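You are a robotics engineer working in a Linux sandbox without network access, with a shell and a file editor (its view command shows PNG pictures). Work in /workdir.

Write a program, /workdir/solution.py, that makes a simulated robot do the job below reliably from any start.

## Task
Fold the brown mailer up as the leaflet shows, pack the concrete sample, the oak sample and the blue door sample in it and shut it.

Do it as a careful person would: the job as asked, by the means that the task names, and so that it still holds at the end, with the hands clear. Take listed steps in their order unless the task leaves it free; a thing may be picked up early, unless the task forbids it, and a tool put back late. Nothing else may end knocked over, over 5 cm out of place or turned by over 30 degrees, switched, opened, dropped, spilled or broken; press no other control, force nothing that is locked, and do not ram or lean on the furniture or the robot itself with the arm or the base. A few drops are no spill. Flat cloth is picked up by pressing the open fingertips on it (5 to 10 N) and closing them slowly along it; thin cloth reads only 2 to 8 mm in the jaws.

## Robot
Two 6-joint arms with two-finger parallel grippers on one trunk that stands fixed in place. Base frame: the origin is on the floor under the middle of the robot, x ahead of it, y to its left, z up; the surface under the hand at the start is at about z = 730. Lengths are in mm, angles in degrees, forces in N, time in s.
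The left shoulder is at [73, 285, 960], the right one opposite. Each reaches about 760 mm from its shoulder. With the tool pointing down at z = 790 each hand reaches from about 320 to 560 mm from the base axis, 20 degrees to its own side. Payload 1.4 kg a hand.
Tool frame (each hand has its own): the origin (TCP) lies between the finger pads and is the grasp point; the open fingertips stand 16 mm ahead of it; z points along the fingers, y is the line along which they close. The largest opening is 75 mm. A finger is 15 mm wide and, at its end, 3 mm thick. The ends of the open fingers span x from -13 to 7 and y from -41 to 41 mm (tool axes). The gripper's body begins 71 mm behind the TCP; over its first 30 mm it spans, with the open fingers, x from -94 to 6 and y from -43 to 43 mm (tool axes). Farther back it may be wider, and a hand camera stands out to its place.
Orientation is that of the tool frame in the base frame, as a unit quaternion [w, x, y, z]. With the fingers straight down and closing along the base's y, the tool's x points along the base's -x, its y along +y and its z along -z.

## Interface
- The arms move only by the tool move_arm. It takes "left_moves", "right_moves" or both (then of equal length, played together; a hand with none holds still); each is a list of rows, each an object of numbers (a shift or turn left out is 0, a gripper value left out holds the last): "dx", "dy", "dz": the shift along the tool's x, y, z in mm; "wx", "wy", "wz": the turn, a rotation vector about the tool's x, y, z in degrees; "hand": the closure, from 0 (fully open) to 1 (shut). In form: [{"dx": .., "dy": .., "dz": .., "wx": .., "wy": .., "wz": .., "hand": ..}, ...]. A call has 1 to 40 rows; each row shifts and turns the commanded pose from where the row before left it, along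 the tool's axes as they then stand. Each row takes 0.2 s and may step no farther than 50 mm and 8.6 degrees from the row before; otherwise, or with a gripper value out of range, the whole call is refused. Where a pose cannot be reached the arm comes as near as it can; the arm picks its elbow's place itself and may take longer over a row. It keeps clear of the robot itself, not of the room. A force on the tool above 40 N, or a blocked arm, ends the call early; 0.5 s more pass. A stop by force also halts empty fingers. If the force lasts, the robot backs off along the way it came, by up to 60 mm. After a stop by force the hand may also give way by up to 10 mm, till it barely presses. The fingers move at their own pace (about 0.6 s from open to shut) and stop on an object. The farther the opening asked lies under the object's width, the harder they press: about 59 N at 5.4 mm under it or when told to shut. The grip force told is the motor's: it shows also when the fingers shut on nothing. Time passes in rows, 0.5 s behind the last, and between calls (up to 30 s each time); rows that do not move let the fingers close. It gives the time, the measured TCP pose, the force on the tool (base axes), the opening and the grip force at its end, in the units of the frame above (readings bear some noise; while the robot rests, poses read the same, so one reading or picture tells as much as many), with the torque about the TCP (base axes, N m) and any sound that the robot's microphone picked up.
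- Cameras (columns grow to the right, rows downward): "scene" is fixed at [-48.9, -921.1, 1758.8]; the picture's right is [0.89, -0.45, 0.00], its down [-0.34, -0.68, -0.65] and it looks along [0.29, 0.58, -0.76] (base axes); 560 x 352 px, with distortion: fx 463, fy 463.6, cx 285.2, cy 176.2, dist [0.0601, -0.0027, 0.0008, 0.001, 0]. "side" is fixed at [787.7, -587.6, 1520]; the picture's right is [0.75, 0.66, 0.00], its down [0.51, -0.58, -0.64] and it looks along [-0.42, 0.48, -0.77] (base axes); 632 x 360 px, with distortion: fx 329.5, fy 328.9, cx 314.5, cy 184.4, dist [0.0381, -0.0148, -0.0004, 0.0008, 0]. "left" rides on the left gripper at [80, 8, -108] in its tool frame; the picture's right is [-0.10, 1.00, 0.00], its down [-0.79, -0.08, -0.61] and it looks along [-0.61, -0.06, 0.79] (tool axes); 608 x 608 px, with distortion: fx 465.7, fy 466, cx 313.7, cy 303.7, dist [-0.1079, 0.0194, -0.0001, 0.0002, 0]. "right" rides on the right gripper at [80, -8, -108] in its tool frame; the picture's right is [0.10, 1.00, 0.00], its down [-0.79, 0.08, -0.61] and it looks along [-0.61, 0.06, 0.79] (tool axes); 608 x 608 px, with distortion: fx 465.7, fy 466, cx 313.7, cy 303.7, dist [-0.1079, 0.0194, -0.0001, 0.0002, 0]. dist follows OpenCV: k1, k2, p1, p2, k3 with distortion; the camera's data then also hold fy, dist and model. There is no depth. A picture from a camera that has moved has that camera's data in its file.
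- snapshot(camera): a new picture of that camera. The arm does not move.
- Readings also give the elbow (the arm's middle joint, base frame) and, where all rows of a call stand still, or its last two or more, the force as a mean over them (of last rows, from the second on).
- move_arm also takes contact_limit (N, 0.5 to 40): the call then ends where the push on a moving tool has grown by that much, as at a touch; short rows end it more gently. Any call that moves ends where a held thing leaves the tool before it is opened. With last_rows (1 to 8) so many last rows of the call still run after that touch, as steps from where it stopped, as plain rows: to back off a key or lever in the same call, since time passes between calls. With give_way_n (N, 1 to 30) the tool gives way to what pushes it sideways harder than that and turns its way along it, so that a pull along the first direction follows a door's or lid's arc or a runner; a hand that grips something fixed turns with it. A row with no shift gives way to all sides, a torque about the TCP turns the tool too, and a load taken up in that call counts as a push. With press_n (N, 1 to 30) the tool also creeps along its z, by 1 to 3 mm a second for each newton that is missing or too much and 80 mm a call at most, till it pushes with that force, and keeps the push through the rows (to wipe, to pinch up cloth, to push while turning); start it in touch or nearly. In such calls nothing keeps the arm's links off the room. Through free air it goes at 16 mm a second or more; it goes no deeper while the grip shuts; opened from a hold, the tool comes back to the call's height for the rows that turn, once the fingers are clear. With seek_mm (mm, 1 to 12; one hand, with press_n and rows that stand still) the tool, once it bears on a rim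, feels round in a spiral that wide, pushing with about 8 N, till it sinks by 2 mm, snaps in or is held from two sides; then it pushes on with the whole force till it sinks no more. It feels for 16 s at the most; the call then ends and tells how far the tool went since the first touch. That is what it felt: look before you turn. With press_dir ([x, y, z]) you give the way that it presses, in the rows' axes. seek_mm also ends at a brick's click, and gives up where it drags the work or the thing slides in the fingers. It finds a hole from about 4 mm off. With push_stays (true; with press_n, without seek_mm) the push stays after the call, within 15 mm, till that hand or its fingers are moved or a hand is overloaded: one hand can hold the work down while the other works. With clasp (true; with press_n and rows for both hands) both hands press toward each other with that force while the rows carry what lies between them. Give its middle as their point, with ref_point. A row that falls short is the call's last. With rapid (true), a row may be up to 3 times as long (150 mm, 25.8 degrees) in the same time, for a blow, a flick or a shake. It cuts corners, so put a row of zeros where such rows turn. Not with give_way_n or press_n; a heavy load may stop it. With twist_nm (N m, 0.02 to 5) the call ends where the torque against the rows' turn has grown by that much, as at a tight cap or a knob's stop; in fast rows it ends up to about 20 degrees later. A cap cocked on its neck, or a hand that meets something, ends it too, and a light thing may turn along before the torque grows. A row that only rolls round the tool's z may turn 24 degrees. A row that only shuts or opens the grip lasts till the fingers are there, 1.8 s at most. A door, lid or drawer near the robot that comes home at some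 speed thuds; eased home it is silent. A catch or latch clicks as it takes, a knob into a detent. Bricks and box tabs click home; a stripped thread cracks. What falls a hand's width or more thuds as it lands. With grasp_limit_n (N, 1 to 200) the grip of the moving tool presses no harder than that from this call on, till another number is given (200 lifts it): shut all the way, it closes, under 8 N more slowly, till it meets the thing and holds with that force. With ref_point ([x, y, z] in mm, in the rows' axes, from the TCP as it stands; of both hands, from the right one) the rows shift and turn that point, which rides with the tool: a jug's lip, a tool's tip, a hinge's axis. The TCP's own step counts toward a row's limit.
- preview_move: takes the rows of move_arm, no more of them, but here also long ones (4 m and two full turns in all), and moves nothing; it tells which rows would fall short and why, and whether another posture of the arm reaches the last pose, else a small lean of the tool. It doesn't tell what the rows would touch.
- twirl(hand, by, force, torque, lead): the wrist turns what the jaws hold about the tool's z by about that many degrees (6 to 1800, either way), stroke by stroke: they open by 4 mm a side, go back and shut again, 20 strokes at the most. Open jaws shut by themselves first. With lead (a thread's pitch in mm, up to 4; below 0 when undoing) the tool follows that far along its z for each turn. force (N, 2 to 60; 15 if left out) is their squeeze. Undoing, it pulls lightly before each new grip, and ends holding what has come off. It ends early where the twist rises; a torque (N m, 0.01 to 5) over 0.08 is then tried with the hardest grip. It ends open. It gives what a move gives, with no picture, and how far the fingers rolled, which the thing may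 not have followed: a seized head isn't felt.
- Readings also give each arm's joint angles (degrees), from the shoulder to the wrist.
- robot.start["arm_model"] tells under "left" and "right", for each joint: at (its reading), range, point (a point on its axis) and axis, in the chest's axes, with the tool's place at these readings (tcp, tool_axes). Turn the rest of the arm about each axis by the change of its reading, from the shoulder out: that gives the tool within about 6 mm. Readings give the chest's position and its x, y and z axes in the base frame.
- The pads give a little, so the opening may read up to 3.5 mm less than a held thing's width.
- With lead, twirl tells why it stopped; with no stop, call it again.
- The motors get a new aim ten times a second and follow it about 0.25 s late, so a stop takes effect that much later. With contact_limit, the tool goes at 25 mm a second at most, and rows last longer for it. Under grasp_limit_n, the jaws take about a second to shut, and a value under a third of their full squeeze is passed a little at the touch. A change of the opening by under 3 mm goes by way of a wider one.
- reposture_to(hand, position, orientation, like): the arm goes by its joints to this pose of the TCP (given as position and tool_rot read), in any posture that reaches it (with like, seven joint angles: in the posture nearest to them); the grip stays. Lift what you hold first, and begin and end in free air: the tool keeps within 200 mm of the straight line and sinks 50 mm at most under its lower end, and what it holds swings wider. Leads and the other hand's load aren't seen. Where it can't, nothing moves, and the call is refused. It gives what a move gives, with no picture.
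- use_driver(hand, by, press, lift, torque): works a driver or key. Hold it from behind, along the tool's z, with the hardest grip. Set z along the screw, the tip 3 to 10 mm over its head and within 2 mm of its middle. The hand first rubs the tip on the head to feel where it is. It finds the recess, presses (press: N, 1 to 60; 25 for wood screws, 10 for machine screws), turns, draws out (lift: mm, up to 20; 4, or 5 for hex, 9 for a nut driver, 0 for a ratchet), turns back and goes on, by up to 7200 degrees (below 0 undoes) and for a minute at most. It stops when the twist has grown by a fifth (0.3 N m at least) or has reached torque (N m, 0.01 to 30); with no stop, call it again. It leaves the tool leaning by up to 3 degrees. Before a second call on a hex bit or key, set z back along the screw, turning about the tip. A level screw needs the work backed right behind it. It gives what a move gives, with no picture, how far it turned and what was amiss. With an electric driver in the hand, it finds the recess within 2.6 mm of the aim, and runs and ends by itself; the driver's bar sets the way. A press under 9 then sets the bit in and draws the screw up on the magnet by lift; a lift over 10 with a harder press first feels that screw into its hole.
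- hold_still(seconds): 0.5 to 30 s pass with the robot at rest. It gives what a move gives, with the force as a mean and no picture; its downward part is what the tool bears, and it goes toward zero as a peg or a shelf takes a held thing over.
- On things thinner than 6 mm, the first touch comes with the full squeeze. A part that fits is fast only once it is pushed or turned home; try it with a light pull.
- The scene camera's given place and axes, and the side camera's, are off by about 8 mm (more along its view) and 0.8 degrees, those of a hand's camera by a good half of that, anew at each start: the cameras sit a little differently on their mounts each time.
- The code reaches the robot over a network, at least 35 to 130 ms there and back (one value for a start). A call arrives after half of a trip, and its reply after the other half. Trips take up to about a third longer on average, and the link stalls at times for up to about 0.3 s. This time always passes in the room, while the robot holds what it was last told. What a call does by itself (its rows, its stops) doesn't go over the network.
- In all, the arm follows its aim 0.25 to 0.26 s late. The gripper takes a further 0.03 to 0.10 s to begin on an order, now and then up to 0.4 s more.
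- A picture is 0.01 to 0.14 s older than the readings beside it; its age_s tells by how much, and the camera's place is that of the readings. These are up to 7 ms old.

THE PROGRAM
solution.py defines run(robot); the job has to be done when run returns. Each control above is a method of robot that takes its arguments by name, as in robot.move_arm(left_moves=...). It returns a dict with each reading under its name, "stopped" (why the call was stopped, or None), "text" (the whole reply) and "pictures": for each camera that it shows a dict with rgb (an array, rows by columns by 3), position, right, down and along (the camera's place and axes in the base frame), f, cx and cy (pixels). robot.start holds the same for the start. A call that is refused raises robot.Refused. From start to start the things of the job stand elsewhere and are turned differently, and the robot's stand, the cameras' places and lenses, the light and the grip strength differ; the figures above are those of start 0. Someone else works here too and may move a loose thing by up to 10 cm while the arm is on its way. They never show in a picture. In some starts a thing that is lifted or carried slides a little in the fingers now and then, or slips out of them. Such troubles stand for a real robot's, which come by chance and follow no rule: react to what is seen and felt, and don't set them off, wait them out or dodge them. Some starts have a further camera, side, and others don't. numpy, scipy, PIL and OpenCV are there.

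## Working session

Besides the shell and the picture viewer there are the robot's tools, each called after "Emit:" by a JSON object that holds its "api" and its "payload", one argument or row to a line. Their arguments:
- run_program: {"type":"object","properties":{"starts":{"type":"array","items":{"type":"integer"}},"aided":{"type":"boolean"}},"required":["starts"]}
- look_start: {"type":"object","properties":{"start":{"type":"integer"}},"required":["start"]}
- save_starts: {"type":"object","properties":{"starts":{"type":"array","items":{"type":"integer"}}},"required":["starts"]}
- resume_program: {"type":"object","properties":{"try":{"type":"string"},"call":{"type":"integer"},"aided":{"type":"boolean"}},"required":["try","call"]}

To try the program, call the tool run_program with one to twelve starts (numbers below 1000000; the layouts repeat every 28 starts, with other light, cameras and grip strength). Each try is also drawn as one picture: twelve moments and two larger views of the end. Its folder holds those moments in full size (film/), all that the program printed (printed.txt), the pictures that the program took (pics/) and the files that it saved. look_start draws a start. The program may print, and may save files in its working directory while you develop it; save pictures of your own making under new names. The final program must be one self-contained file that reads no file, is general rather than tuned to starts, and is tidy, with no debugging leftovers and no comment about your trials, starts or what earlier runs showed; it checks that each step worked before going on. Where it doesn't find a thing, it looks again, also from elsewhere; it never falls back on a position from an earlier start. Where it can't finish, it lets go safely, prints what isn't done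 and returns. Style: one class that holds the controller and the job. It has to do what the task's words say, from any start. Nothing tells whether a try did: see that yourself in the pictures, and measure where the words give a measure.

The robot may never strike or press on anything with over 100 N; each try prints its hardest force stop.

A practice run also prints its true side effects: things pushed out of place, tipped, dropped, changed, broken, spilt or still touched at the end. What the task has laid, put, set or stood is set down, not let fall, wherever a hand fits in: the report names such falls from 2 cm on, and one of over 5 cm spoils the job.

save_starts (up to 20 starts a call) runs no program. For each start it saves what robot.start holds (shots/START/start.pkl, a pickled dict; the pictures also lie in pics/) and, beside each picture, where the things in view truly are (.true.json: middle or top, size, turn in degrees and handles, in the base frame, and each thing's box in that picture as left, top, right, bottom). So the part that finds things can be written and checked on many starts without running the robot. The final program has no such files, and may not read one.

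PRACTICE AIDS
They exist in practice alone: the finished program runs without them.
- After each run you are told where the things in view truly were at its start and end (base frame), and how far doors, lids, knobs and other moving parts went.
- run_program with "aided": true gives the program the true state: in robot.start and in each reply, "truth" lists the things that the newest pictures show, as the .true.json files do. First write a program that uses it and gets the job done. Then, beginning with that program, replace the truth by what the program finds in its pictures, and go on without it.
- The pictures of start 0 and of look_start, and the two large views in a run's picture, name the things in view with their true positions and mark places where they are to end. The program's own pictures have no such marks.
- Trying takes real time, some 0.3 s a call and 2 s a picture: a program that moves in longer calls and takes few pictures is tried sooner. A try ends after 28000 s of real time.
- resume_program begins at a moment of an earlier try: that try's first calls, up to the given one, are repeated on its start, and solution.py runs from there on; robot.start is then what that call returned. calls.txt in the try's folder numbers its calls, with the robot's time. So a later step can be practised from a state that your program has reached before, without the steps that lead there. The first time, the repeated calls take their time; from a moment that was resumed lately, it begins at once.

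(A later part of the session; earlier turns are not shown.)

View /tmp/a.png

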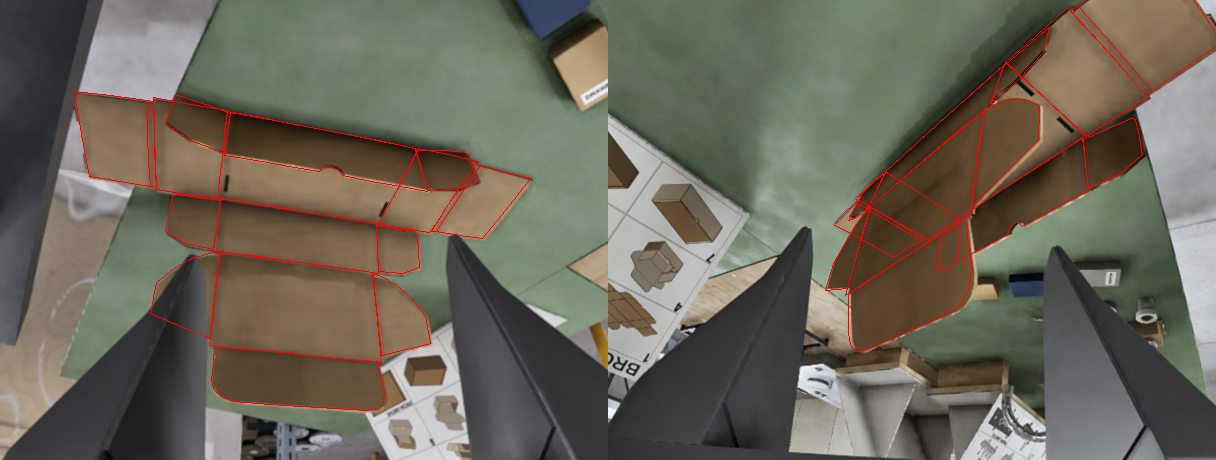

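```bash
cd /workdir/dev && wc -l *.py && cat job.py
```

```text
    33 base.py
    12 build.py
    14 c.py
    10 c2.py
    16 cal1.py
    44 cal2.py
    55 cal3.py
   217 core.py
   211 core_v4.py
   392 ctl.py
   355 ctl_v2.py
   384 ctl_v3.py
   386 ctl_v4.py
   388 ctl_v6.py
   104 devx.py
    32 dry.py
    35 e1.py
    31 e2.py
     4 e3.py
    18 e4.py
    18 e5.py
    22 e6.py
    24 e7.py
    15 e8.py
    13 e9.py
     4 ed.py
    17 ev.py
    26 ev2.py
  1849 final_a.py
    57 flat.py
   168 geo.py
   772 job.py
   557 job_v1.py
   617 job_v2.py
   680 job_v3.py
   722 job_v4.py
   722 job_v5.py
   744 job_v6.py
    12 k1.py
    17 k2.py
    40 kin.py
    20 lay.py
    12 lk.py
    29 mc.py
   120 model.py
    15 mont.py
     8 mt.py
     8 o1.py
     8 off.py
     9 p1.py
     6 p2.py
     9 p3.py
     6 p4.py
    98 plan.py
    86 plan_v2.py
    86 plan_v3.py
    89 plan_v4.py
   276 see.py
   277 see_v2.py
   280 see_v3.py
    35 vis.py
     4 x.py
    31 x_drag.py
    18 x_front.py
 11367 total

    # ---- steps that are checked
    def achieve(self, what, done, step, hoped=None, tries=3):
        """Do a step and look at the box, till the step is seen to be done."""
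        for _ in range(tries):
            if done():
                return
            self.log("STEP", what)  # dev
            try:
                step()
            except Setback as trouble:
                print(f"While I tried to {what}: {trouble}")
                self.withdraw()
            self.look(hoped)
        if not done():
            raise Setback(f"I could not {what}")

    def withdraw(self):
        """Let go of the card and back both hands out."""
        self.empty_hand()
        for hand in HANDS:
            if self.tip_pose(hand)[0][2] < TABLE + 290:
                with suppress(Setback):
                    self.let_go(hand, max(self.opening[hand], 12.0))

    def box_at(self, station):
        off = self.box - STATIONS[station]
        return np.linalg.norm(off[:2]) < 16 and abs(wrap(off[2])) < 5

    def bring_to(self, station):
        move, hoped, tries = (self.carry, {"front": 86}, 3) if self.folds["front"] > 55 else (self.slide_blank, {}, 12)
        self.achieve("move the mailer", lambda: self.box_at(station), lambda: move(np.array(STATIONS[station], float)),
                     hoped, tries)

    # ---- strokes in the box's frame
    def at(self, point, lean, push=NO_PUSH, pad=NO_PUSH):
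        turn, shift = box_frame(self.box)
        tool = turn @ leaning(*lean)
        return turn @ point + shift - tool @ pad, tool, turn @ push

    def upright(self, hand, point):
        """An orientation that reaches a point well: leaning outward the farther away it is."""
        out = point[:2] - self.arms[hand]["point"][0][:2]
        tilt = np.radians(np.clip((np.linalg.norm(out) - 435) / 4.4, 0, 50))
        return tool_axes([*(unit(out) * np.sin(tilt)), -np.cos(tilt)], [*-out, 0])

    def press_on(self, poses, force, above=60.0):
        """Put shut fingertips on places and press."""
        for hand, pose in poses.items():
            self.fly(hand, backed(pose, above), SHUT)
        self.play({hand: self.tip_path(hand, [backed(pose, 10)])
                   + self.tip_path(hand, [backed(pose, 0), (*pose[:2], -force * EZ)], 6)
                   for hand, pose in poses.items()})

    def hold(self, hand, xy, lean, above=60.0):
        self.press_on({hand: self.at([*xy, CARD + 2], lean)}, 22.0, above)

    def drag(self, tracks, force):
        """Press fingertips on a thing and slide it along their tracks of places and orientations."""
        self.press_on({hand: track[0] for hand, track in tracks.items()}, force)
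        paths = {}
        for hand, track in tracks.items():
            track = [*track, (track[-1][0] + 6 * unit(track[-1][0] - track[-2][0] + 1e-6), track[-1][1])]
            way = [(b, tool, force * (0.5 * unit(b - a + 1e-6) - EZ)) for (a, _), (b, tool) in zip(track, track[1:])]
            paths[hand] = self.tip_path(hand, way + [(*track[-1], -force * EZ)], 40)
        self.play(paths)
        self.lift_off(tracks, 50)

    def follow(self, hand, knots, step=12.0):
        """Carry the shut fingertips over places on panels: (panel, place, crease angles, lean)."""
        self.stroke(hand, [self.at(face_point(*knot), knot[3]) for knot in knots], SHUT, step)

    # ---- moving the mailer
    def slide_blank(self, goal):
        """Slide the flat blank's middle to its place, then turn it there, as far as the hands reach in one go.

        The fingertips creep over the card, so they go farther than the blank is to."""
        def path(shift, spin, count):
            way = zip(np.linspace(start, start + shift, count), np.linspace(0, spin, count) + self.box[2])
            return [np.r_[(middle - rot(EZ, heading) @ BLANK_MIDDLE)[:2], heading] for middle, heading in way]

        start, end = (box_frame(pose)[0] @ BLANK_MIDDLE + box_frame(pose)[1] for pose in (self.box, goal))
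        spin = wrap(goal[2] - self.box[2]) * (np.linalg.norm(end - start) < 45)
        count = int(max(np.linalg.norm(end - start) / 10, abs(spin) / 2.2)) + 3
        poses = path(1.08 * (end - start), 1.4 * spin + np.clip(spin, -2, 2), count)
        tracks = np.array([PRESS_SPOTS @ turn.T + shift for turn, shift in map(box_frame, poses)])
        ease = {}
        for hand in HANDS:
            reach = np.linalg.norm(tracks[..., :2] - self.arms[hand]["point"][0][:2], axis=2)
            ease[hand] = np.minimum.accumulate(np.minimum(np.minimum(550 - reach, reach - 240), tracks[..., 0] - 335))
        apart = tracks[:, :, None, :2] - tracks[:, None, :, :2]
        both = np.minimum(np.minimum(ease["left"][:, :, None], ease["right"][:, None]),
                          np.minimum.accumulate(np.minimum(apart[..., 1] - 110, np.linalg.norm(apart, axis=3) - 190)))
        steps = int((both.max((1, 2)) > 0).sum())
        if steps >= 3:
            spots = dict(zip(HANDS, np.unravel_index(both[steps - 1].argmax(), both.shape[1:])))
        else:
            hand, steps = max(HANDS, key=lambda hand: SIGN[hand] * start[1]), count
            off_middle = np.linalg.norm(PRESS_SPOTS - BLANK_MIDDLE, axis=1)
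            spots = {hand: np.argmax(5 * np.minimum(ease[hand][-1], 0) - off_middle)}
        self.log("slide", self.box, steps, count, [PRESS_SPOTS[i] for i in spots.values()])  # dev
        self.drag({hand: [(point, self.upright(hand, point)) for point in tracks[:steps, spot]]
                   for hand, spot in spots.items()}, 12)
        self.box = path(end - start, spin, count)[steps - 1]

    def carry(self, goal):
        """Draw the box to a pose by its front wall."""
        turn, shift = panel_frames(dict(front=87))["front"]
        tip, tool = turn @ [-104, -28, HINGE_Z] + shift, tool_axes(turn @ rot(EZ, 22) @ EX, -EY)

        def pose(box):
            turn, shift = box_frame(box)
            return turn @ tip + shift, turn @ tool, NO_PUSH

        start = np.r_[self.box[:2], goal[2] + wrap(self.box[2] - goal[2])]
        self.fly("right", backed(pose(start), 75), 49.0)
        self.stroke("right", [pose(start)], step=20)
        self.stroke("right", [pose(start)], SHUT)
        way = [raised(pose(box), 1.5) for box in np.linspace(start, goal, 12)]
        self.stroke("right", way + [pose(goal)] * 2, step=15)
        self.box = goal
        self.stroke("right", [pose(goal)], 49.0)
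        self.lift_off(["right"])

    # ---- folding the tray
    def peel(self, hand, hinge, outward, length, start, top, camera, force, sideways=0.0):
        """Raise a flap by the friction of one open finger's pad against its edge, and ease it back.

        The second finger stays low and keeps the panel behind the crease down. The other hand holds the blank
        and pushes back."""
        hinge, outward, holder = np.array([*hinge, 2.0]), np.array([*outward, 0.0]), OTHER[hand]
        held, weight = self.tip_pose(holder)[:2], self.push[holder]
        start = np.clip(start, 0, 25)
        lower = np.clip(length * np.sin(np.radians(start)) - 1, 0, 8)

        def pose(angle, push, beyond=0.0, above=0.0, up=0.0):
            radial = outward * np.cos(np.radians(angle)) + EZ * np.sin(np.radians(angle))
            tilt = np.degrees(np.arcsin((max(lower, 5) + 2 - 0.88 * length * radial[2]) / OPEN))
            lean = (*(-tilt * outward + sideways * cross(EZ, outward))[:2], camera)
            tool = leaning(*lean)
            pad = np.array([2 - np.clip(30 * tool[2, 0], -4.5, 4.5), OPEN / 2 * np.sign(tool[:, 1] @ outward), -lower])
            return self.at(hinge + (length + beyond) * radial + above * EZ, lean, up * EZ - push * radial, pad)

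        def braced(way, step):
            paths = {hand: [], holder: []}
            for knot in way:
                path, before = self.tip_path(hand, [knot], step), self.aim[holder]
                after = self.tip_path(holder, [(*held, weight - 0.4 * knot[2] * [1, 1, 0])])[-1]
                paths[hand] += path
                paths[holder] += list(np.linspace(before, after, len(path) + 1)[1:])
            self.play(paths)

        def slipped():
            short = self.tip_pose(hand)[0] - self.tip_at(hand, self.joints(hand))[0]
            return short @ box_frame(self.box)[0] @ outward > 14

        down = 4.0 if start < 5 else 0.0
        arc = [pose(angle, force, up=2) for angle in np.linspace(start, top, 6)[1:]]
        self.fly(hand, pose(start, 0, 10, 50), OPEN)
        self.stroke(hand, [pose(start, 0, 5, 7)], step=25)
        braced([pose(start, 0, 4, -1), pose(start, 0, 4, -1.5, -down), pose(start, force / 2, 0, -1.5, -down),
                pose(start, force, 0, -1.5, -down * 0.75)], 3)
        for part in (arc[:2], arc[2:]):
            if slipped():
                print("The finger slipped off a flap's edge.")
                braced([pose(top / 4, 0, 3), pose(top / 2, 0, 3)], 6)
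                break
            braced(part, 4)
        else:
            braced([pose(top * 0.75, force * 0.8), pose(top / 2, force * 0.6), pose(top / 2, 0, 3)], 6)
        self.stroke(hand, [pose(top / 2, 0, 14), pose(top / 2, 0, 20, 40)], step=20)
        self.lift_off([holder])

    def slip_under(self, hand, edge, outward, lean):
        """Bring the shut fingertips, just over the table, under a flap's raised edge."""
        edge, outward = np.array([*edge, -(TIP_CORNERS @ leaning(*lean).T)[:, 2].min()]), np.array([*outward, 0.0])
        self.fly(hand, self.at(edge + 16 * outward + 45 * EZ, lean), SHUT)
        self.stroke(hand, [self.at(edge + 14 * outward + 8 * EZ, lean)], step=20)
        self.stroke(hand, [self.at(edge + 8 * outward + EZ, lean), self.at(edge - 12 * outward + EZ, lean)], step=6)

    def peel_tuck(self):
        self.bring_to("flat")
        self.hold("left", (-10, 0), (40, 20, 270))
        self.peel("right", (254, 30), (1, 0), 65.7, self.folds["tuck"], 41, 270, 12)

    def peel_front(self):
        self.bring_to("flat")
        self.hold("right", (30, -45), (-40, 15, 255))
        self.peel("left", (-61.5, -45), (-1, 0), 72.8, self.folds["front"], 41, 270, 15, -22)

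    def edge_height(self, side):
        return panel_point(side + " inner", [0, 252.9 * SIGN[side], 0], self.folds)[2]

    def peel_side(self, side):
        self.bring_to("sides")
        y, start = SIGN[side], np.degrees(np.arcsin(np.clip(self.edge_height(side) / 73.1, 0, 0.5)))
        self.hold(OTHER[side], (-25, -150 * y), (10, 10 * y, 180 - 20 * y))
        self.peel(side, (-26, 179.8 * y), (0, y), 73.1, start, 48, 180, 13, -14 * y)

    def raise_front(self):
        def knots(*rows):
            return [("front", (-121, -45), dict(front=angle), (lean, 5, 270)) for angle, lean in rows]

        self.achieve("lift the front wall's edge", lambda: self.folds["front"] > 11.5, self.peel_front,
                     {"front": 14}, 5)
        self.bring_to("flat")
        self.hold("right", (30, -45), (-40, 15, 255))
        self.slip_under("left", (-132, -45), (-1, 0), (48, 5, 270))
        self.follow("left", knots((30, 48), (50, 48), (70, 48), (90, 48), (110, 45), (125, 42), (140, 42), (148, 42)))
        self.stroke("left", [self.at(face_point(*knots((148, 42))[0]), (42, 5, 270), 10 * unit([1, 0, -1.4]))])
        self.wait(DWELL)
        self.follow("left", knots((125, 42), (105, 45), (85, 45), (60, 45)))
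        self.lift_off(HANDS)

    def raise_back(self):
        """Lead the tuck flap up and over, which raises the lid and the back wall."""
        def knots(*rows):
            return [("tuck", (298, -35), dict(back=back, lid=lid, tuck=tuck), lean) for back, lid, tuck, lean in rows]

        low, middle, high = (-42, 38, 245), (-32, 30, 250), (-20, 18, 255)
        self.bring_to("back")
        self.hold("left", (-30, 215), (53, 10, 255), 45)
        self.slip_under("right", (317, -35), (1, 0), low)
        self.follow("right", knots((3, 3, 26, low), (22, 14, 25, low), (40, 16, 24, middle), (60, 17, 24, middle),
                                   *((angle, 17, 24, high) for angle in (78, 94, 108)),
                                   *((angle, 18, 24, high) for angle in (120, 135, 143))), 18)
        self.wait(DWELL)
        self.follow("right", knots((135, 12, 18, high), (120, 10, 17, high), (105, 8, 17, high), (95, 6, 17, high),
                                   (80, 3, 17, high), (64, 0, 17, middle)), 25)
        self.lift_off(["left"], 45)

    def fold_ear(self, station, side, wall, holding):
        self.bring_to(station)
        ear, y = f"{side} {wall} ear", SIGN[side]
        self.hold(OTHER[side], (-5, -150 * y), holding)
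        leans, place = EAR_LEANS[ear], (85.5, 146 * y) if wall == "back" else (-85.5, 142 * y)
        sweep = [(min(self.folds[ear], 0), self.folds[wall]), *EAR_SWEEP[1:]]
        knots = [(ear, place, {ear: angle, wall: given}, lean) for (angle, given), lean in zip(sweep, leans)]
        ready = face_point(*knots[0], gap=9)
        self.fly(side, self.at(ready + [0, 45 * y, 30], leans[0]), SHUT)
        self.stroke(side, [self.at(ready + [0, 25 * y, 5], leans[0]), self.at(ready, leans[0])])
        self.follow(side, knots)
        self.wait(DWELL)
        self.follow(side, knots[-2:3:-1])
        self.stroke(side, [self.at(face_point(*knots[4], gap=12), leans[4])])
        self.lift_off(HANDS)

    def grip_ear(self, side):
        """Pinch a back ear, and with it stand the back wall upright and press the box down.

        The ear is held close to its wall, so that the press does not turn the wall past upright."""
        ear, wall = side + " back ear", self.folds["back"]

        def pose(angle, push=NO_PUSH):
            point = panel_point(ear, [103, 122 * SIGN[side], HINGE_Z], {"back": angle, ear: 90})
            return self.at(point, (angle - 39, 0, 180), push)

        self.fly(side, backed(pose(wall), 80), 52.0)
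        self.stroke(side, [pose(wall)], step=20)
        self.stroke(side, [pose(wall)], SHUT)
        self.stroke(side, [pose(angle) for angle in np.linspace(wall, 86, 5)] + [pose(86, [2, 0, -21])])
< truncated lines 328-538 >
...from just behind the pose that grasps it."""
        self.fly("left", backed(pose, 90), 69.0)
        cam, before = self.view("left"), self.samples[name]
        self.samples[name], shows = fit_sample([cam], SAMPLE_COLOURS[name], (self.box, self.folds), before)
        self.log_sample(name, shows, cam)  # dev
        if shows < 0.45 or np.linalg.norm((self.samples[name] - before)[:2]) > 25:
            raise Setback(f"the {name} sample is not where it was")

    def holds_sample(self):
        return self.opening["left"] == SHUT and 40 < self.now["left_grip_width"] < 54

    def set_sample_down(self, pose):
        self.stroke("left", [raised(pose, 12)], step=20, carrying=True)
        self.stroke("left", [pose, (*pose[:2], -2 * EZ)], step=5, carrying=True)
        if not self.holds_sample():
            raise Setback("the sample slipped out")
        if self.height_over("left", pose) > (25 if self.lost_over_box else 9):
            raise Setback("the sample rests on something")
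        self.stroke("left", [pose] * 2, 52.0)

    def empty_hand(self):
        """Lower a sample that is still held till it rests on something, and open the fingers round it."""
        if self.holds_sample():
            here = self.tip_pose("left")
            with suppress(Setback):
                self.stroke("left", [raised(here, TABLE + 5 - here[0][2])], step=6, carrying=True, contact_limit=20)
            with suppress(Setback):
                self.stroke("left", [self.tip_pose("left")] * 2, 54.0)

    def grasp(self, name, style):
        self.failed_grasps[name] += 1
        self.close_look(name, grasp_pose(self.samples[name], style))
        pose = grasp_pose(self.samples[name], style)
        self.stroke("left", [raised(pose, 24)], step=25)
        self.stroke("left", [pose], step=8, grasp_limit_n=200)
        self.stroke("left", [pose], SHUT)
        if not self.holds_sample():
            raise Setback(f"the fingers missed the {name} sample")
        self.failed_grasps[name] = 0
        return pose

    def transfer(self, name, style, goal, above):
        """Pick a sample up and set it down at a pose, by way of poses above. If that fails, put it back."""
        pose = self.grasp(name, style)
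        way = [raised(pose, 40), *above]
        try:
            self.stroke("left", way, step=25, carrying=True)
            self.set_sample_down(goal)
        except Setback:
            here = self.tip_pose("left")
            if self.holds_sample():
                nearest = np.argmin([np.linalg.norm((knot[0] - here[0])[:2]) for knot in way])
                self.stroke("left", [raised(here, max(way[nearest][0][2] - here[0][2], 0)), *way[nearest::-1]], step=25)
                self.set_sample_down(pose)
            elif self.locked and self.over_floor(here[0]):
                self.lost_over_box.add(name)
            raise

    def nudge(self, name):
        """Slide a sample with the fingertips to where the hand can grasp it."""
        place = self.samples[name]

        def promise(shift):
            clutter = self.clutter(name, place + shift / 2, (2, 2)) + self.clutter(name, place + shift, (6, 20))
            away = np.linalg.norm((place + shift)[:2] - HANDY)
            return min(self.best_style(place + shift, tilts=(0,))[0], 8) - clutter / 2 - away / 15

        shifts = [rot(EZ, bearing) @ [length, 0, 0] for length in (55, 110) for bearing in range(0, 360, 30)]
        shift = max(shifts, key=promise)
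        points = np.linspace([*place[:2], TABLE + 18], [*(place + shift)[:2], TABLE + 18], 8) + 8 * unit(shift)
        tools = [self.upright("left", points[0]), *(leaning(-22, y, camera) for y in (-20, 0) for camera in (90, 270))]
        tool = max(tools, key=lambda tool: min(6, *(self.ease("left", (points[i], tool)) for i in (0, -1))))
        self.log("nudge", name, place, shift, [self.ease("left", (points[i], tool)) for i in (0, -1)])  # dev
        self.drag({"left": [(point, tool) for point in points]}, 9.0)
        self.failed_grasps[name] = 0
        self.samples[name] = place + shift

    def set_aside(self, name):
        """Move a sample to a free spot, or else nearer to the hand. Tells whether it was moved."""
        ease, style = self.best_style(self.samples[name])
        if ease < 2 or self.hard_to_grasp(name):
            self.nudge(name)
            self.find_samples()
            return True
        spot = self.free_spot(name, style)
        self.log("aside", name, self.samples[name], round(ease), style, spot)  # dev
        if spot is None:
            return False
        goal = grasp_pose(spot, style)
        self.transfer(name, style, goal, [raised(goal, 40)])
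        self.samples[name] = spot
        self.stroke("left", [raised(goal, 30)], step=15)
        self.close_look(name, goal)
        return True

    def despite_trouble(self, what, step, tries):
        """Repeat a step with the samples till it tells that it is done. After a setback, find them again."""
        for _ in range(tries):
            try:
                if step():
                    return
            except Setback as trouble:
                print(f"While I tried to {what}: {trouble}")
                self.empty_hand()
                if self.tip_pose("left")[0][2] < TABLE + 90:
                    with suppress(Setback):
                        self.stroke("left", [self.tip_pose("left")], max(self.opening["left"], 52.0))
                        self.stroke("left", [raised(self.tip_pose("left"), 100)], step=20)
                self.look()
                self.find_samples()
        raise Setback(f"I could not {what}")

    def clear_one(self):
        """Set aside one sample that lies in the blank's way or cannot be grasped for packing. Tells if none is left."""
        awkward = [name for name, place in self.samples.items()
                   if room_to_work(place) < -6 or self.packing_style(place)[0] < 3]
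        return not any(map(self.set_aside, sorted(awkward, key=lambda name: -self.best_style(self.samples[name])[0])))

    def pack_one(self):
        """Bring the first sample that can be moved into the box, or nearer to it. Tells if none is left."""
        self.bring_to("packing")
        for name, place in self.samples.items():
            ease, style = self.packing_style(place)
            if ease >= 1 and not self.hard_to_grasp(name):
                self.put_in(name, style)
                break
            if self.set_aside(name):
                break
        return not self.samples

    def put_in(self, name, style):
        if len(self.packed) == 2 and not self.lost_over_box:
            self.spread()
        turn, shift = box_frame(self.box)
        beside, goal = (grasp_pose([*(turn @ point + shift)[:2], self.box[2]], (0, PACKING_LEAN, 0), TABLE + CARD)
                        for point in ([-25, 225, 0], [0, SLOTS[len(self.packed)], 0]))
        self.transfer(name, style, goal, [raised(beside, 45), raised(beside, 112), raised(goal, 112)])
        self.packed.append(name)
        del self.samples[name]
        self.stroke("left", [raised(goal, 30), raised(goal, 110)], step=20)
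        self.keep_inside()  # dev
        self.look()

    def spread(self):
        """Part the two samples in the box with the backs of the fingers."""
        pose = self.at([1, SLOTS[2], 11], (PACKING_LEAN, 0, 180))
        self.fly("left", raised(pose, 100), 7.5)
        self.stroke("left", [raised(pose, 20), pose], step=15)
        self.glide("left", [(pose, width) for width in (25, 35, 42, 47, 51)])
        self.stroke("left", [pose], 37.0)
        self.stroke("left", [raised(pose, 110)], step=25)
        self.look()

    def pack(self):
        self.bring_to("packing")
        self.find_samples()
        self.despite_trouble("pack the samples", self.pack_one, 16)
        self.keep_inside()  # dev
        self.mark("packed")  # dev

    # ---- shutting
    def tuck_grip(self, hand, lid, lean, back=0.0, behind=0.0, force=0.0):
        """The pose in which the jaws hold the tuck flap, with the lid and the flap at these angles from upright."""
        folds = dict(back=88, lid=lid + 2, tuck=lean - lid)
        point = panel_point("tuck", [290 + back, 64 * SIGN[hand], HINGE_Z - behind], folds)
        return self.at(point, (lean, 0, 180 - 90 * SIGN[hand]), -force * EZ)

    def grip_tuck(self, hand):
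        """Pinch the tuck flap, which holds the lid and presses the box down."""
        self.bring_to("packing")
        lid = self.lid_angle() - 90
        behind = 33 * np.sin(np.radians(26 - lid - self.folds["tuck"]))
        self.fly(hand, self.tuck_grip(hand, lid, 26, 55, behind), OPEN)
        self.stroke(hand, [self.tuck_grip(hand, lid, 26, 0, behind)], step=15)
        self.glide(hand, [(self.tuck_grip(hand, lid, 26), 14)], 4)
        self.stroke(hand, [self.tuck_grip(hand, lid, 26)], SHUT)
        self.stroke(hand, [self.tuck_grip(hand, lid, 26, force=6), self.tuck_grip(hand, -14, 26, force=8)])

    def fold_wing(self, side):
        self.grip_tuck(OTHER[side])
        y, wing = SIGN[side], side + " wing"
        knots = [(wing, (202, (92.5 + reach) * y), {"back": 88, "lid": -12, wing: angle}, (x, across * y, 180 + 60 * y))
                 for angle, reach, x, across in WING_SWEEP]
        ready = face_point(*knots[0], gap=18)
        self.fly(side, self.at(ready + [0, 40 * y, 20], knots[0][3]), SHUT)
        self.stroke(side, [self.at(ready, knots[0][3])])
        self.follow(side, knots)
        self.stroke(side, [self.at(face_point(*knots[-1]), knots[-1][3], 3 * EX)])
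        self.follow(side, knots[-2:2:-1])
        self.lift_off([side])
        self.let_go(OTHER[side])

    def bend_tuck(self):
        """Crease the tuck flap forward, and leave the lid leaning forward."""
        self.grip_tuck("left")
        self.stroke("left", [self.tuck_grip("left", -18, 50, force=3), self.tuck_grip("left", -26, 76)])
        self.wait(3)
        self.stroke("left", [self.tuck_grip("left", -12, 56, force=3), self.tuck_grip("left", 24, 78, force=5)])
        self.wait(2)
        self.stroke("left", [self.tuck_grip("left", 8, 62, force=2)])
        self.let_go("left")

    def lid_angle(self):
        return self.folds["back"] + self.folds["lid"]

    def ready_lid(self):
        for side in HANDS:
            wing = side + " wing"
            self.achieve(f"fold the {wing} in", lambda: self.folds[wing] > 70, lambda: self.fold_wing(side),
                         {wing: 88, "back": 88, "lid": -6, "tuck": 25})
        self.achieve("bend the tuck flap", lambda: self.folds["tuck"] > 38 and self.lid_angle() > 90, self.bend_tuck,
                     {"back": 90, "lid": 8, "tuck": 49})

    def clasp_lid(self, lid, tuck, reach, lean, slack, along=0.0, down=0.0):
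        """The pose in which one fingertip lies on the tuck flap while the other trails over the lid."""
        folds = dict(back=89, lid=lid, tuck=tuck)
        across, normal = rot(EY, -lean) @ EX, panel_frames(folds)["lid"][0][:, 2]
        touch, crease = panel_point("tuck", [254 + reach, 0, 0], folds), panel_point("lid", [254, 0, 0], folds)
        span = crease - touch
        opening = min(max((span @ normal + slack) / (across @ normal), span @ across + slack), OPEN)
        return self.at(touch + across * opening / 2 + 3 * EX, (lean, 0, 270), [along, 0, -down]), opening

    def shut_lid(self):
        """Steer the tuck flap inside the front wall and press the lid down, while the left hand backs the box up."""
        def behind(gap):
            return self.at(face_point("back", (82, 28), dict(back=90), (-10, -62, 180), gap), (-10, -62, 180))

        def on_lid(lid, push=NO_PUSH):
            return self.at(panel_point("lid", [192, 0, 0], dict(back=89, lid=lid)) - 39 * EX, (0, 0, 270), push)

        if self.lid_angle() < 115:
            self.ready_lid()
        self.bring_to("packing")
        lid, tuck = self.lid_angle() - 89, self.folds["tuck"]
        self.fly("left", raised(behind(25), 40), SHUT)
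        self.stroke("left", [behind(12), behind(-2)], step=6)
        start, opening = self.clasp_lid(lid, tuck, 44, 26, 25)
        self.fly("right", raised(start, 35), opening)
        self.stroke("right", [raised(start, 8), start])
        self.steer("right", [*(self.clasp_lid(*row) for row in LID_SWEEP if row[0] > min(lid, 50)),
                             (on_lid(83, [-4, 0, -6]), OPEN), (on_lid(91, [-6, 0, -12]), OPEN)])
        self.stroke("right", [on_lid(91, -12 * EZ)], step=6)
        self.wait(DWELL)
        self.stroke("right", [on_lid(88), raised(on_lid(90), 60)])
        self.lift_off(["left"])

    def press_lid(self):
        """Press the lid home near its front edge, and feel how far above its seat it stays."""
        angles = np.linspace(self.lid_angle() - 97, 90, 4)
        *arc, pose = (self.at(panel_point("lid", [235, 0, 0], dict(back=90, lid=lid)), (0, 0, 270)) for lid in angles)
        self.fly("right", raised(arc[0], 40), SHUT)
        self.stroke("right", [*arc, pose, (*pose[:2], -(12 if np.isinf(self.lid_gap) else 22) * EZ)], step=6)
        self.wait(DWELL)
        self.stroke("right", [(*pose[:2], -3 * EZ)])
        self.lid_gap = self.height_over("right", pose)
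        self.log("gap", self.lid_gap)  # dev
        self.lift_off(["right"])

    def lid_down(self):
        return self.lid_angle() > 166

    def tucked(self):
        """Whether the lid is so low, and its flap bent so far, that the flap must stand inside the front wall."""
        return self.lid_down() or (self.lid_angle() > 150 and self.folds["tuck"] > 94)

    def close_lid(self):
        self.achieve("bring the lid down", self.tucked, self.shut_lid, {"back": 89, "lid": 90, "tuck": 88})
        self.press_lid()

    def shut(self):
        self.ready_lid()
        self.mark("bent")  # dev
        self.achieve("shut the lid", lambda: self.lid_down() and self.lid_gap < 5, self.close_lid,
                     {"lid": 90, "tuck": 88})

    # ---- the job
    def prepare(self):
        for hand in HANDS:
            self.synchronise(hand, self.joints(hand))
        self.park()
        self.find_blank()
        self.take_sights((-85, -45, 0, 45, 85))
        self.mark("sighted")  # dev
        self.survey()
        self.despite_trouble("move the samples out of the blank's way", self.clear_one, 12)
        self.look()
        self.mark("cleared")  # dev

    def work(self):
        stages = [(self.prepare, None), (self.fold_tray, "folding the mailer"), (self.pack, "packing the samples"),
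                  (self.shut, "shutting the mailer")]
        for index, (stage, _) in enumerate(stages):
            try:
                stage()
            except Setback as reason:
                print(f"Stopped: {reason}. Not done: {', '.join(name for _, name in stages[index:] if name)}.")
                self.withdraw()
                with suppress(Setback):
                    self.park()
                return
        print("The mailer is folded, packed and shut.")
```

```bash
cd /workdir/dev && sed -n 225,445p job.py
```

```text
                                   *((angle, 17, 24, high) for angle in (78, 94, 108)),
                                   *((angle, 18, 24, high) for angle in (120, 135, 143))), 18)
        self.wait(DWELL)
        self.follow("right", knots((135, 12, 18, high), (120, 10, 17, high), (105, 8, 17, high), (95, 6, 17, high),
                                   (80, 3, 17, high), (64, 0, 17, middle)), 25)
        self.lift_off(["left"], 45)

    def fold_ear(self, station, side, wall, holding):
        self.bring_to(station)
        ear, y = f"{side} {wall} ear", SIGN[side]
        self.hold(OTHER[side], (-5, -150 * y), holding)
        leans, place = EAR_LEANS[ear], (85.5, 146 * y) if wall == "back" else (-85.5, 142 * y)
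        sweep = [(min(self.folds[ear], 0), self.folds[wall]), *EAR_SWEEP[1:]]
        knots = [(ear, place, {ear: angle, wall: given}, lean) for (angle, given), lean in zip(sweep, leans)]
        ready = face_point(*knots[0], gap=9)
        self.fly(side, self.at(ready + [0, 45 * y, 30], leans[0]), SHUT)
        self.stroke(side, [self.at(ready + [0, 25 * y, 5], leans[0]), self.at(ready, leans[0])])
        self.follow(side, knots)
        self.wait(DWELL)
        self.follow(side, knots[-2:3:-1])
        self.stroke(side, [self.at(face_point(*knots[4], gap=12), leans[4])])
        self.lift_off(HANDS)

    def grip_ear(self, side):
        """Pinch a back ear, and with it stand the back wall upright and press the box down.

        The ear is held close to its wall, so that the press does not turn the wall past upright."""
        ear, wall = side + " back ear", self.folds["back"]

        def pose(angle, push=NO_PUSH):
            point = panel_point(ear, [103, 122 * SIGN[side], HINGE_Z], {"back": angle, ear: 90})
            return self.at(point, (angle - 39, 0, 180), push)

        self.fly(side, backed(pose(wall), 80), 52.0)
        self.stroke(side, [pose(wall)], step=20)
        self.stroke(side, [pose(wall)], SHUT)
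        self.stroke(side, [pose(angle) for angle in np.linspace(wall, 86, 5)] + [pose(86, [2, 0, -21])])
        self.folds = {**self.folds, "back": 87}

    def tip_lid_back(self, hand):
        """Bend the lid back a little, out of the hands' way. A push on the tuck flap is too light to turn the box."""
        def pose(angle, gap=0.0):
            point = panel_point("tuck", [300, 20 * SIGN[hand], 6 + gap], dict(back=87, lid=angle, tuck=12))
            return self.at(point, (55, -10 * SIGN[hand], 180))

        self.fly(hand, pose(12, 45), SHUT)
        self.stroke(hand, [pose(12), pose(-10), pose(-26)])
        self.wait(2)
        self.stroke(hand, [pose(-10), pose(0, 45)], step=20)

    def fork(self, side, outer, top, inner, reach, force, x, lean, tilt, outside):
        """The pose in which the leading finger's tip lies on an inner wall while the other finger trails outside."""
        y = SIGN[side]
        lean = (lean, -y * tilt, 180)
        folds = {side + " outer": outer, side + " top": top, side + " inner": inner}
        touch = face_point(side + " inner", (x, (183.3 + reach) * y), folds, lean, gap=-1.0)
        across = leaning(*lean)[:, 1]
        opening = max(outside - touch[1] * y, 0) / across[1]
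        push = force * panel_frames(folds)[side + " inner"][0][:, 2]
        return self.at(touch + across * y * opening / 2, lean, push), opening

    def astride(self, side, z, force=0.0):
        return self.at([10, 99.5 * SIGN[side], z], (40, 0, 180), -force * EZ)

    def straddle(self, side):
        self.fly(side, backed(self.astride(side, 22), 105), 40.0)
        self.stroke(side, [self.astride(side, 22)], step=20)

    def brace(self, side):
        """Pinch a side wall that the fingers straddle, and press it down."""
        self.stroke(side, [self.astride(side, 21)] * 5, SHUT, grasp_limit_n=22)
        self.stroke(side, [self.astride(side, 20, 16)])

    def lock(self, side, clicks):
        """Squeeze a rolled wall, then draw it down with an easy grip. Tells whether its tabs were heard to click in."""
        for height in (26, 23, 20, 20, 18, 18):
            self.stroke(side, [self.astride(side, max(height, 22))], step=6)
            self.stroke(side, [self.astride(side, max(height, 22))], SHUT, grasp_limit_n=200)
            self.stroke(side, [self.astride(side, height - 6, 3)] * 4, SHUT, grasp_limit_n=5)
            self.stroke(side, [self.astride(side, height - 6)] * 4, 11.0)
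            if self.clicks > clicks:
                return True
        return False

    def rolled(self, side):
        return self.folds[side + " outer"] > 78 and self.folds[side + " top"] + self.folds[side + " inner"] > 150

    def roll_side(self, side):
        """Raise a side wall, roll it over the ears and lock it, while the other hand holds the box."""
        if not self.rolled(side):
            if self.folds[side + " top"] + self.folds[side + " inner"] > 70:
                raise Setback("the wall has sprung half open")
            self.loosen_side(side, 9.0)
        self.bring_to("sides")
        y, holder, clicks = SIGN[side], OTHER[side], self.clicks
        if holder in self.locked:
            self.straddle(holder)
            self.brace(holder)
        else:
            self.grip_ear(holder)
        if self.folds["lid"] > -3:
            self.tip_lid_back(side)
        self.look({"back": 87, "lid": -5, holder + " back ear": 88}, [side])
        if self.rolled(side):
            self.straddle(side)
        else:
            self.slip_under(side, (0, 249 * y), (0, y), (20, -48 * y, 180))
            self.steer(side, [self.fork(side, *row) for row in ROLL_SWEEP])
        if not self.lock(side, clicks):
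            self.let_go(side, OPEN)
            raise Setback("its tabs did not click in")
        self.locked.add(side)
        self.brace(side)
        self.let_go(holder)
        self.let_go(side)

    def loosen_side(self, side, height):
        self.achieve(f"lift the {side} side's edge", lambda: self.edge_height(side) > height,
                     lambda: self.peel_side(side), {side + " inner": 12}, 4)

    def fold_tray(self):
        self.bring_to("flat")
        self.take_sights((-60, 0, 60))
        self.note_backdrop()
        self.mark("flat")  # dev
        self.achieve("lift the tuck flap's edge", lambda: self.folds["tuck"] > 11.5, self.peel_tuck, {"tuck": 15}, 5)
        self.achieve("raise the front wall", lambda: self.folds["front"] > 60, self.raise_front,
                     {"front": 85, "left front ear": -12, "right front ear": -12})
        self.mark("front")  # dev
        self.achieve("raise the back wall", lambda: self.folds["back"] > 60, self.raise_back, {"back": 78, "lid": 11})
        self.mark("walls")  # dev
        for station, side, wall, holding in EARS:
            ear = f"{side} {wall} ear"
            self.achieve(f"fold the {ear} in", lambda: self.folds[ear] > 60,
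                         lambda: self.fold_ear(station, side, wall, holding),
                         {ear: 88, wall: 72, **({"left front ear": 72} if ear == "left back ear" else {})})
        self.mark("ears")  # dev
        for side in HANDS:
            with suppress(Setback):
                self.loosen_side(side, 13.5)
        self.mark("peeled")  # dev
        for side in ("right", "left"):
            self.achieve(f"roll the {side} side wall", lambda: side in self.locked and self.rolled(side),
                         lambda: self.roll_side(side), {**TRAY, **SIDE_WALL[side]})
            self.mark(side)  # dev

    # ---- the samples
    def over_floor(self, points):
        turn, shift = box_frame(self.box)
        return (np.abs((points[..., :2] - shift[:2]) @ turn[:2, :2]) < (58, 95)).all(-1)

    def find_samples(self):
        """Find the samples that are not packed yet, and chart where the mat is free."""
        reach = np.linalg.norm(MAP - self.arms["left"]["point"][0][:2], axis=2)
        in_tray = self.over_floor(MAP) & bool(self.locked)
        allowed = (reach < 730) & (MAP[..., 0] > 150) & (MAP[..., 1] < 470) & ~in_tray
        cams, names = [self.view("right")], [name for name in SAMPLE_COLOURS if name not in self.packed]
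        for count, view in enumerate(BENCH_VIEWS, 1):
            self.watch_from("left", view)
            cams.append(self.view("left"))
            if count < 4:
                continue
            found = {name: search_sample(cams, SAMPLE_COLOURS[name], (self.box, self.folds), allowed) for name in names}
            self.keep_samples(cams, found)  # dev
            if all(places and places[0][1] > 0.6 for places in found.values()):
                break
        self.samples = {name: places[0][0] for name, places in found.items() if places and places[0][1] > 0.45}
        for name in found.keys() - self.samples.keys():
            if name not in self.lost_over_box:
                raise Setback(f"the {name} sample is not in sight")
            print(f"The {name} sample slipped out over the box and is not on the table, so it lies in the box.")
            self.packed.append(name)
        self.lost_over_box &= set(self.packed)
        self.free = np.max([chart(cam, cam["mat"]) for cam in cams], 0) > 0.5
        for place in self.samples.values():
            self.free |= footprint(place, (12, 12))

    def survey(self):
        """Find the samples, and make sure that only they and the blank lie where it is to be folded."""
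        for _ in range(3):
            self.find_samples()
            outlines = np.split(cells(placed(OUTLINES, self.box, self.folds)), OUTLINE_ENDS)
            outlines += [cells(sample_corners(place)[:4]) for place in self.samples.values()]
            known = grow(paint(MAP.shape[:2], outlines), 4)
            self.log("survey", (WORKPLACE & ~self.free & (known == 0)).sum())  # dev
            if (WORKPLACE & ~self.free & (known == 0)).sum() < 30:
                return
            self.look()
        raise Setback("other things stand where both hands could fold the mailer")

    def clutter(self, name, place, grown):
        """How many of the map's cells round a place for a sample are taken by other things."""
        taken = ~self.free & ~footprint(self.samples[name], (20, 20))
        for other in self.samples.keys() - {name}:
            taken |= footprint(self.samples[other], (0, 0))
        return int(taken[footprint(place, grown)].sum())

    def hard_to_grasp(self, name):
        return self.failed_grasps[name] > 1 or self.clutter(name, self.samples[name], (-20, 12)) > 2

    def grasp_ease(self, pose, packing=False):
        """The least ease on the way to a grasp.

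        The hand must also stay clear of what stands beyond the samples and, for packing, of the open box."""
        way = pose, raised(pose, 50), backed(pose, 55), backed(pose, 90)
        swept = np.vstack([hand_balls(*knot[:2]) for knot in way])
        x, y, z, radius = swept.T
        room = (np.max([380 - x, max(pose[0][1] + 85, 280) - y, z - 955], 0) - radius).min()
        if packing or self.locked:
            room = min(room, gaps(swept, OPEN_BOX).min())
        return min(room, *(self.ease("left", knot) for knot in way))

    def best_style(self, place, tilts=(0, -9, 9)):
        """The way to grasp a sample that leaves the arm the most ease, and that ease."""
        best = (-np.inf, None)
        for tilt, lean, end in product(tilts, (PACKING_LEAN, 14, 0, 42), (0, 180)):
            best = max(best, (self.grasp_ease(grasp_pose(place, (end, lean, tilt))), (end, lean, tilt)))
            if best[0] > 8:
                break
        return best
```

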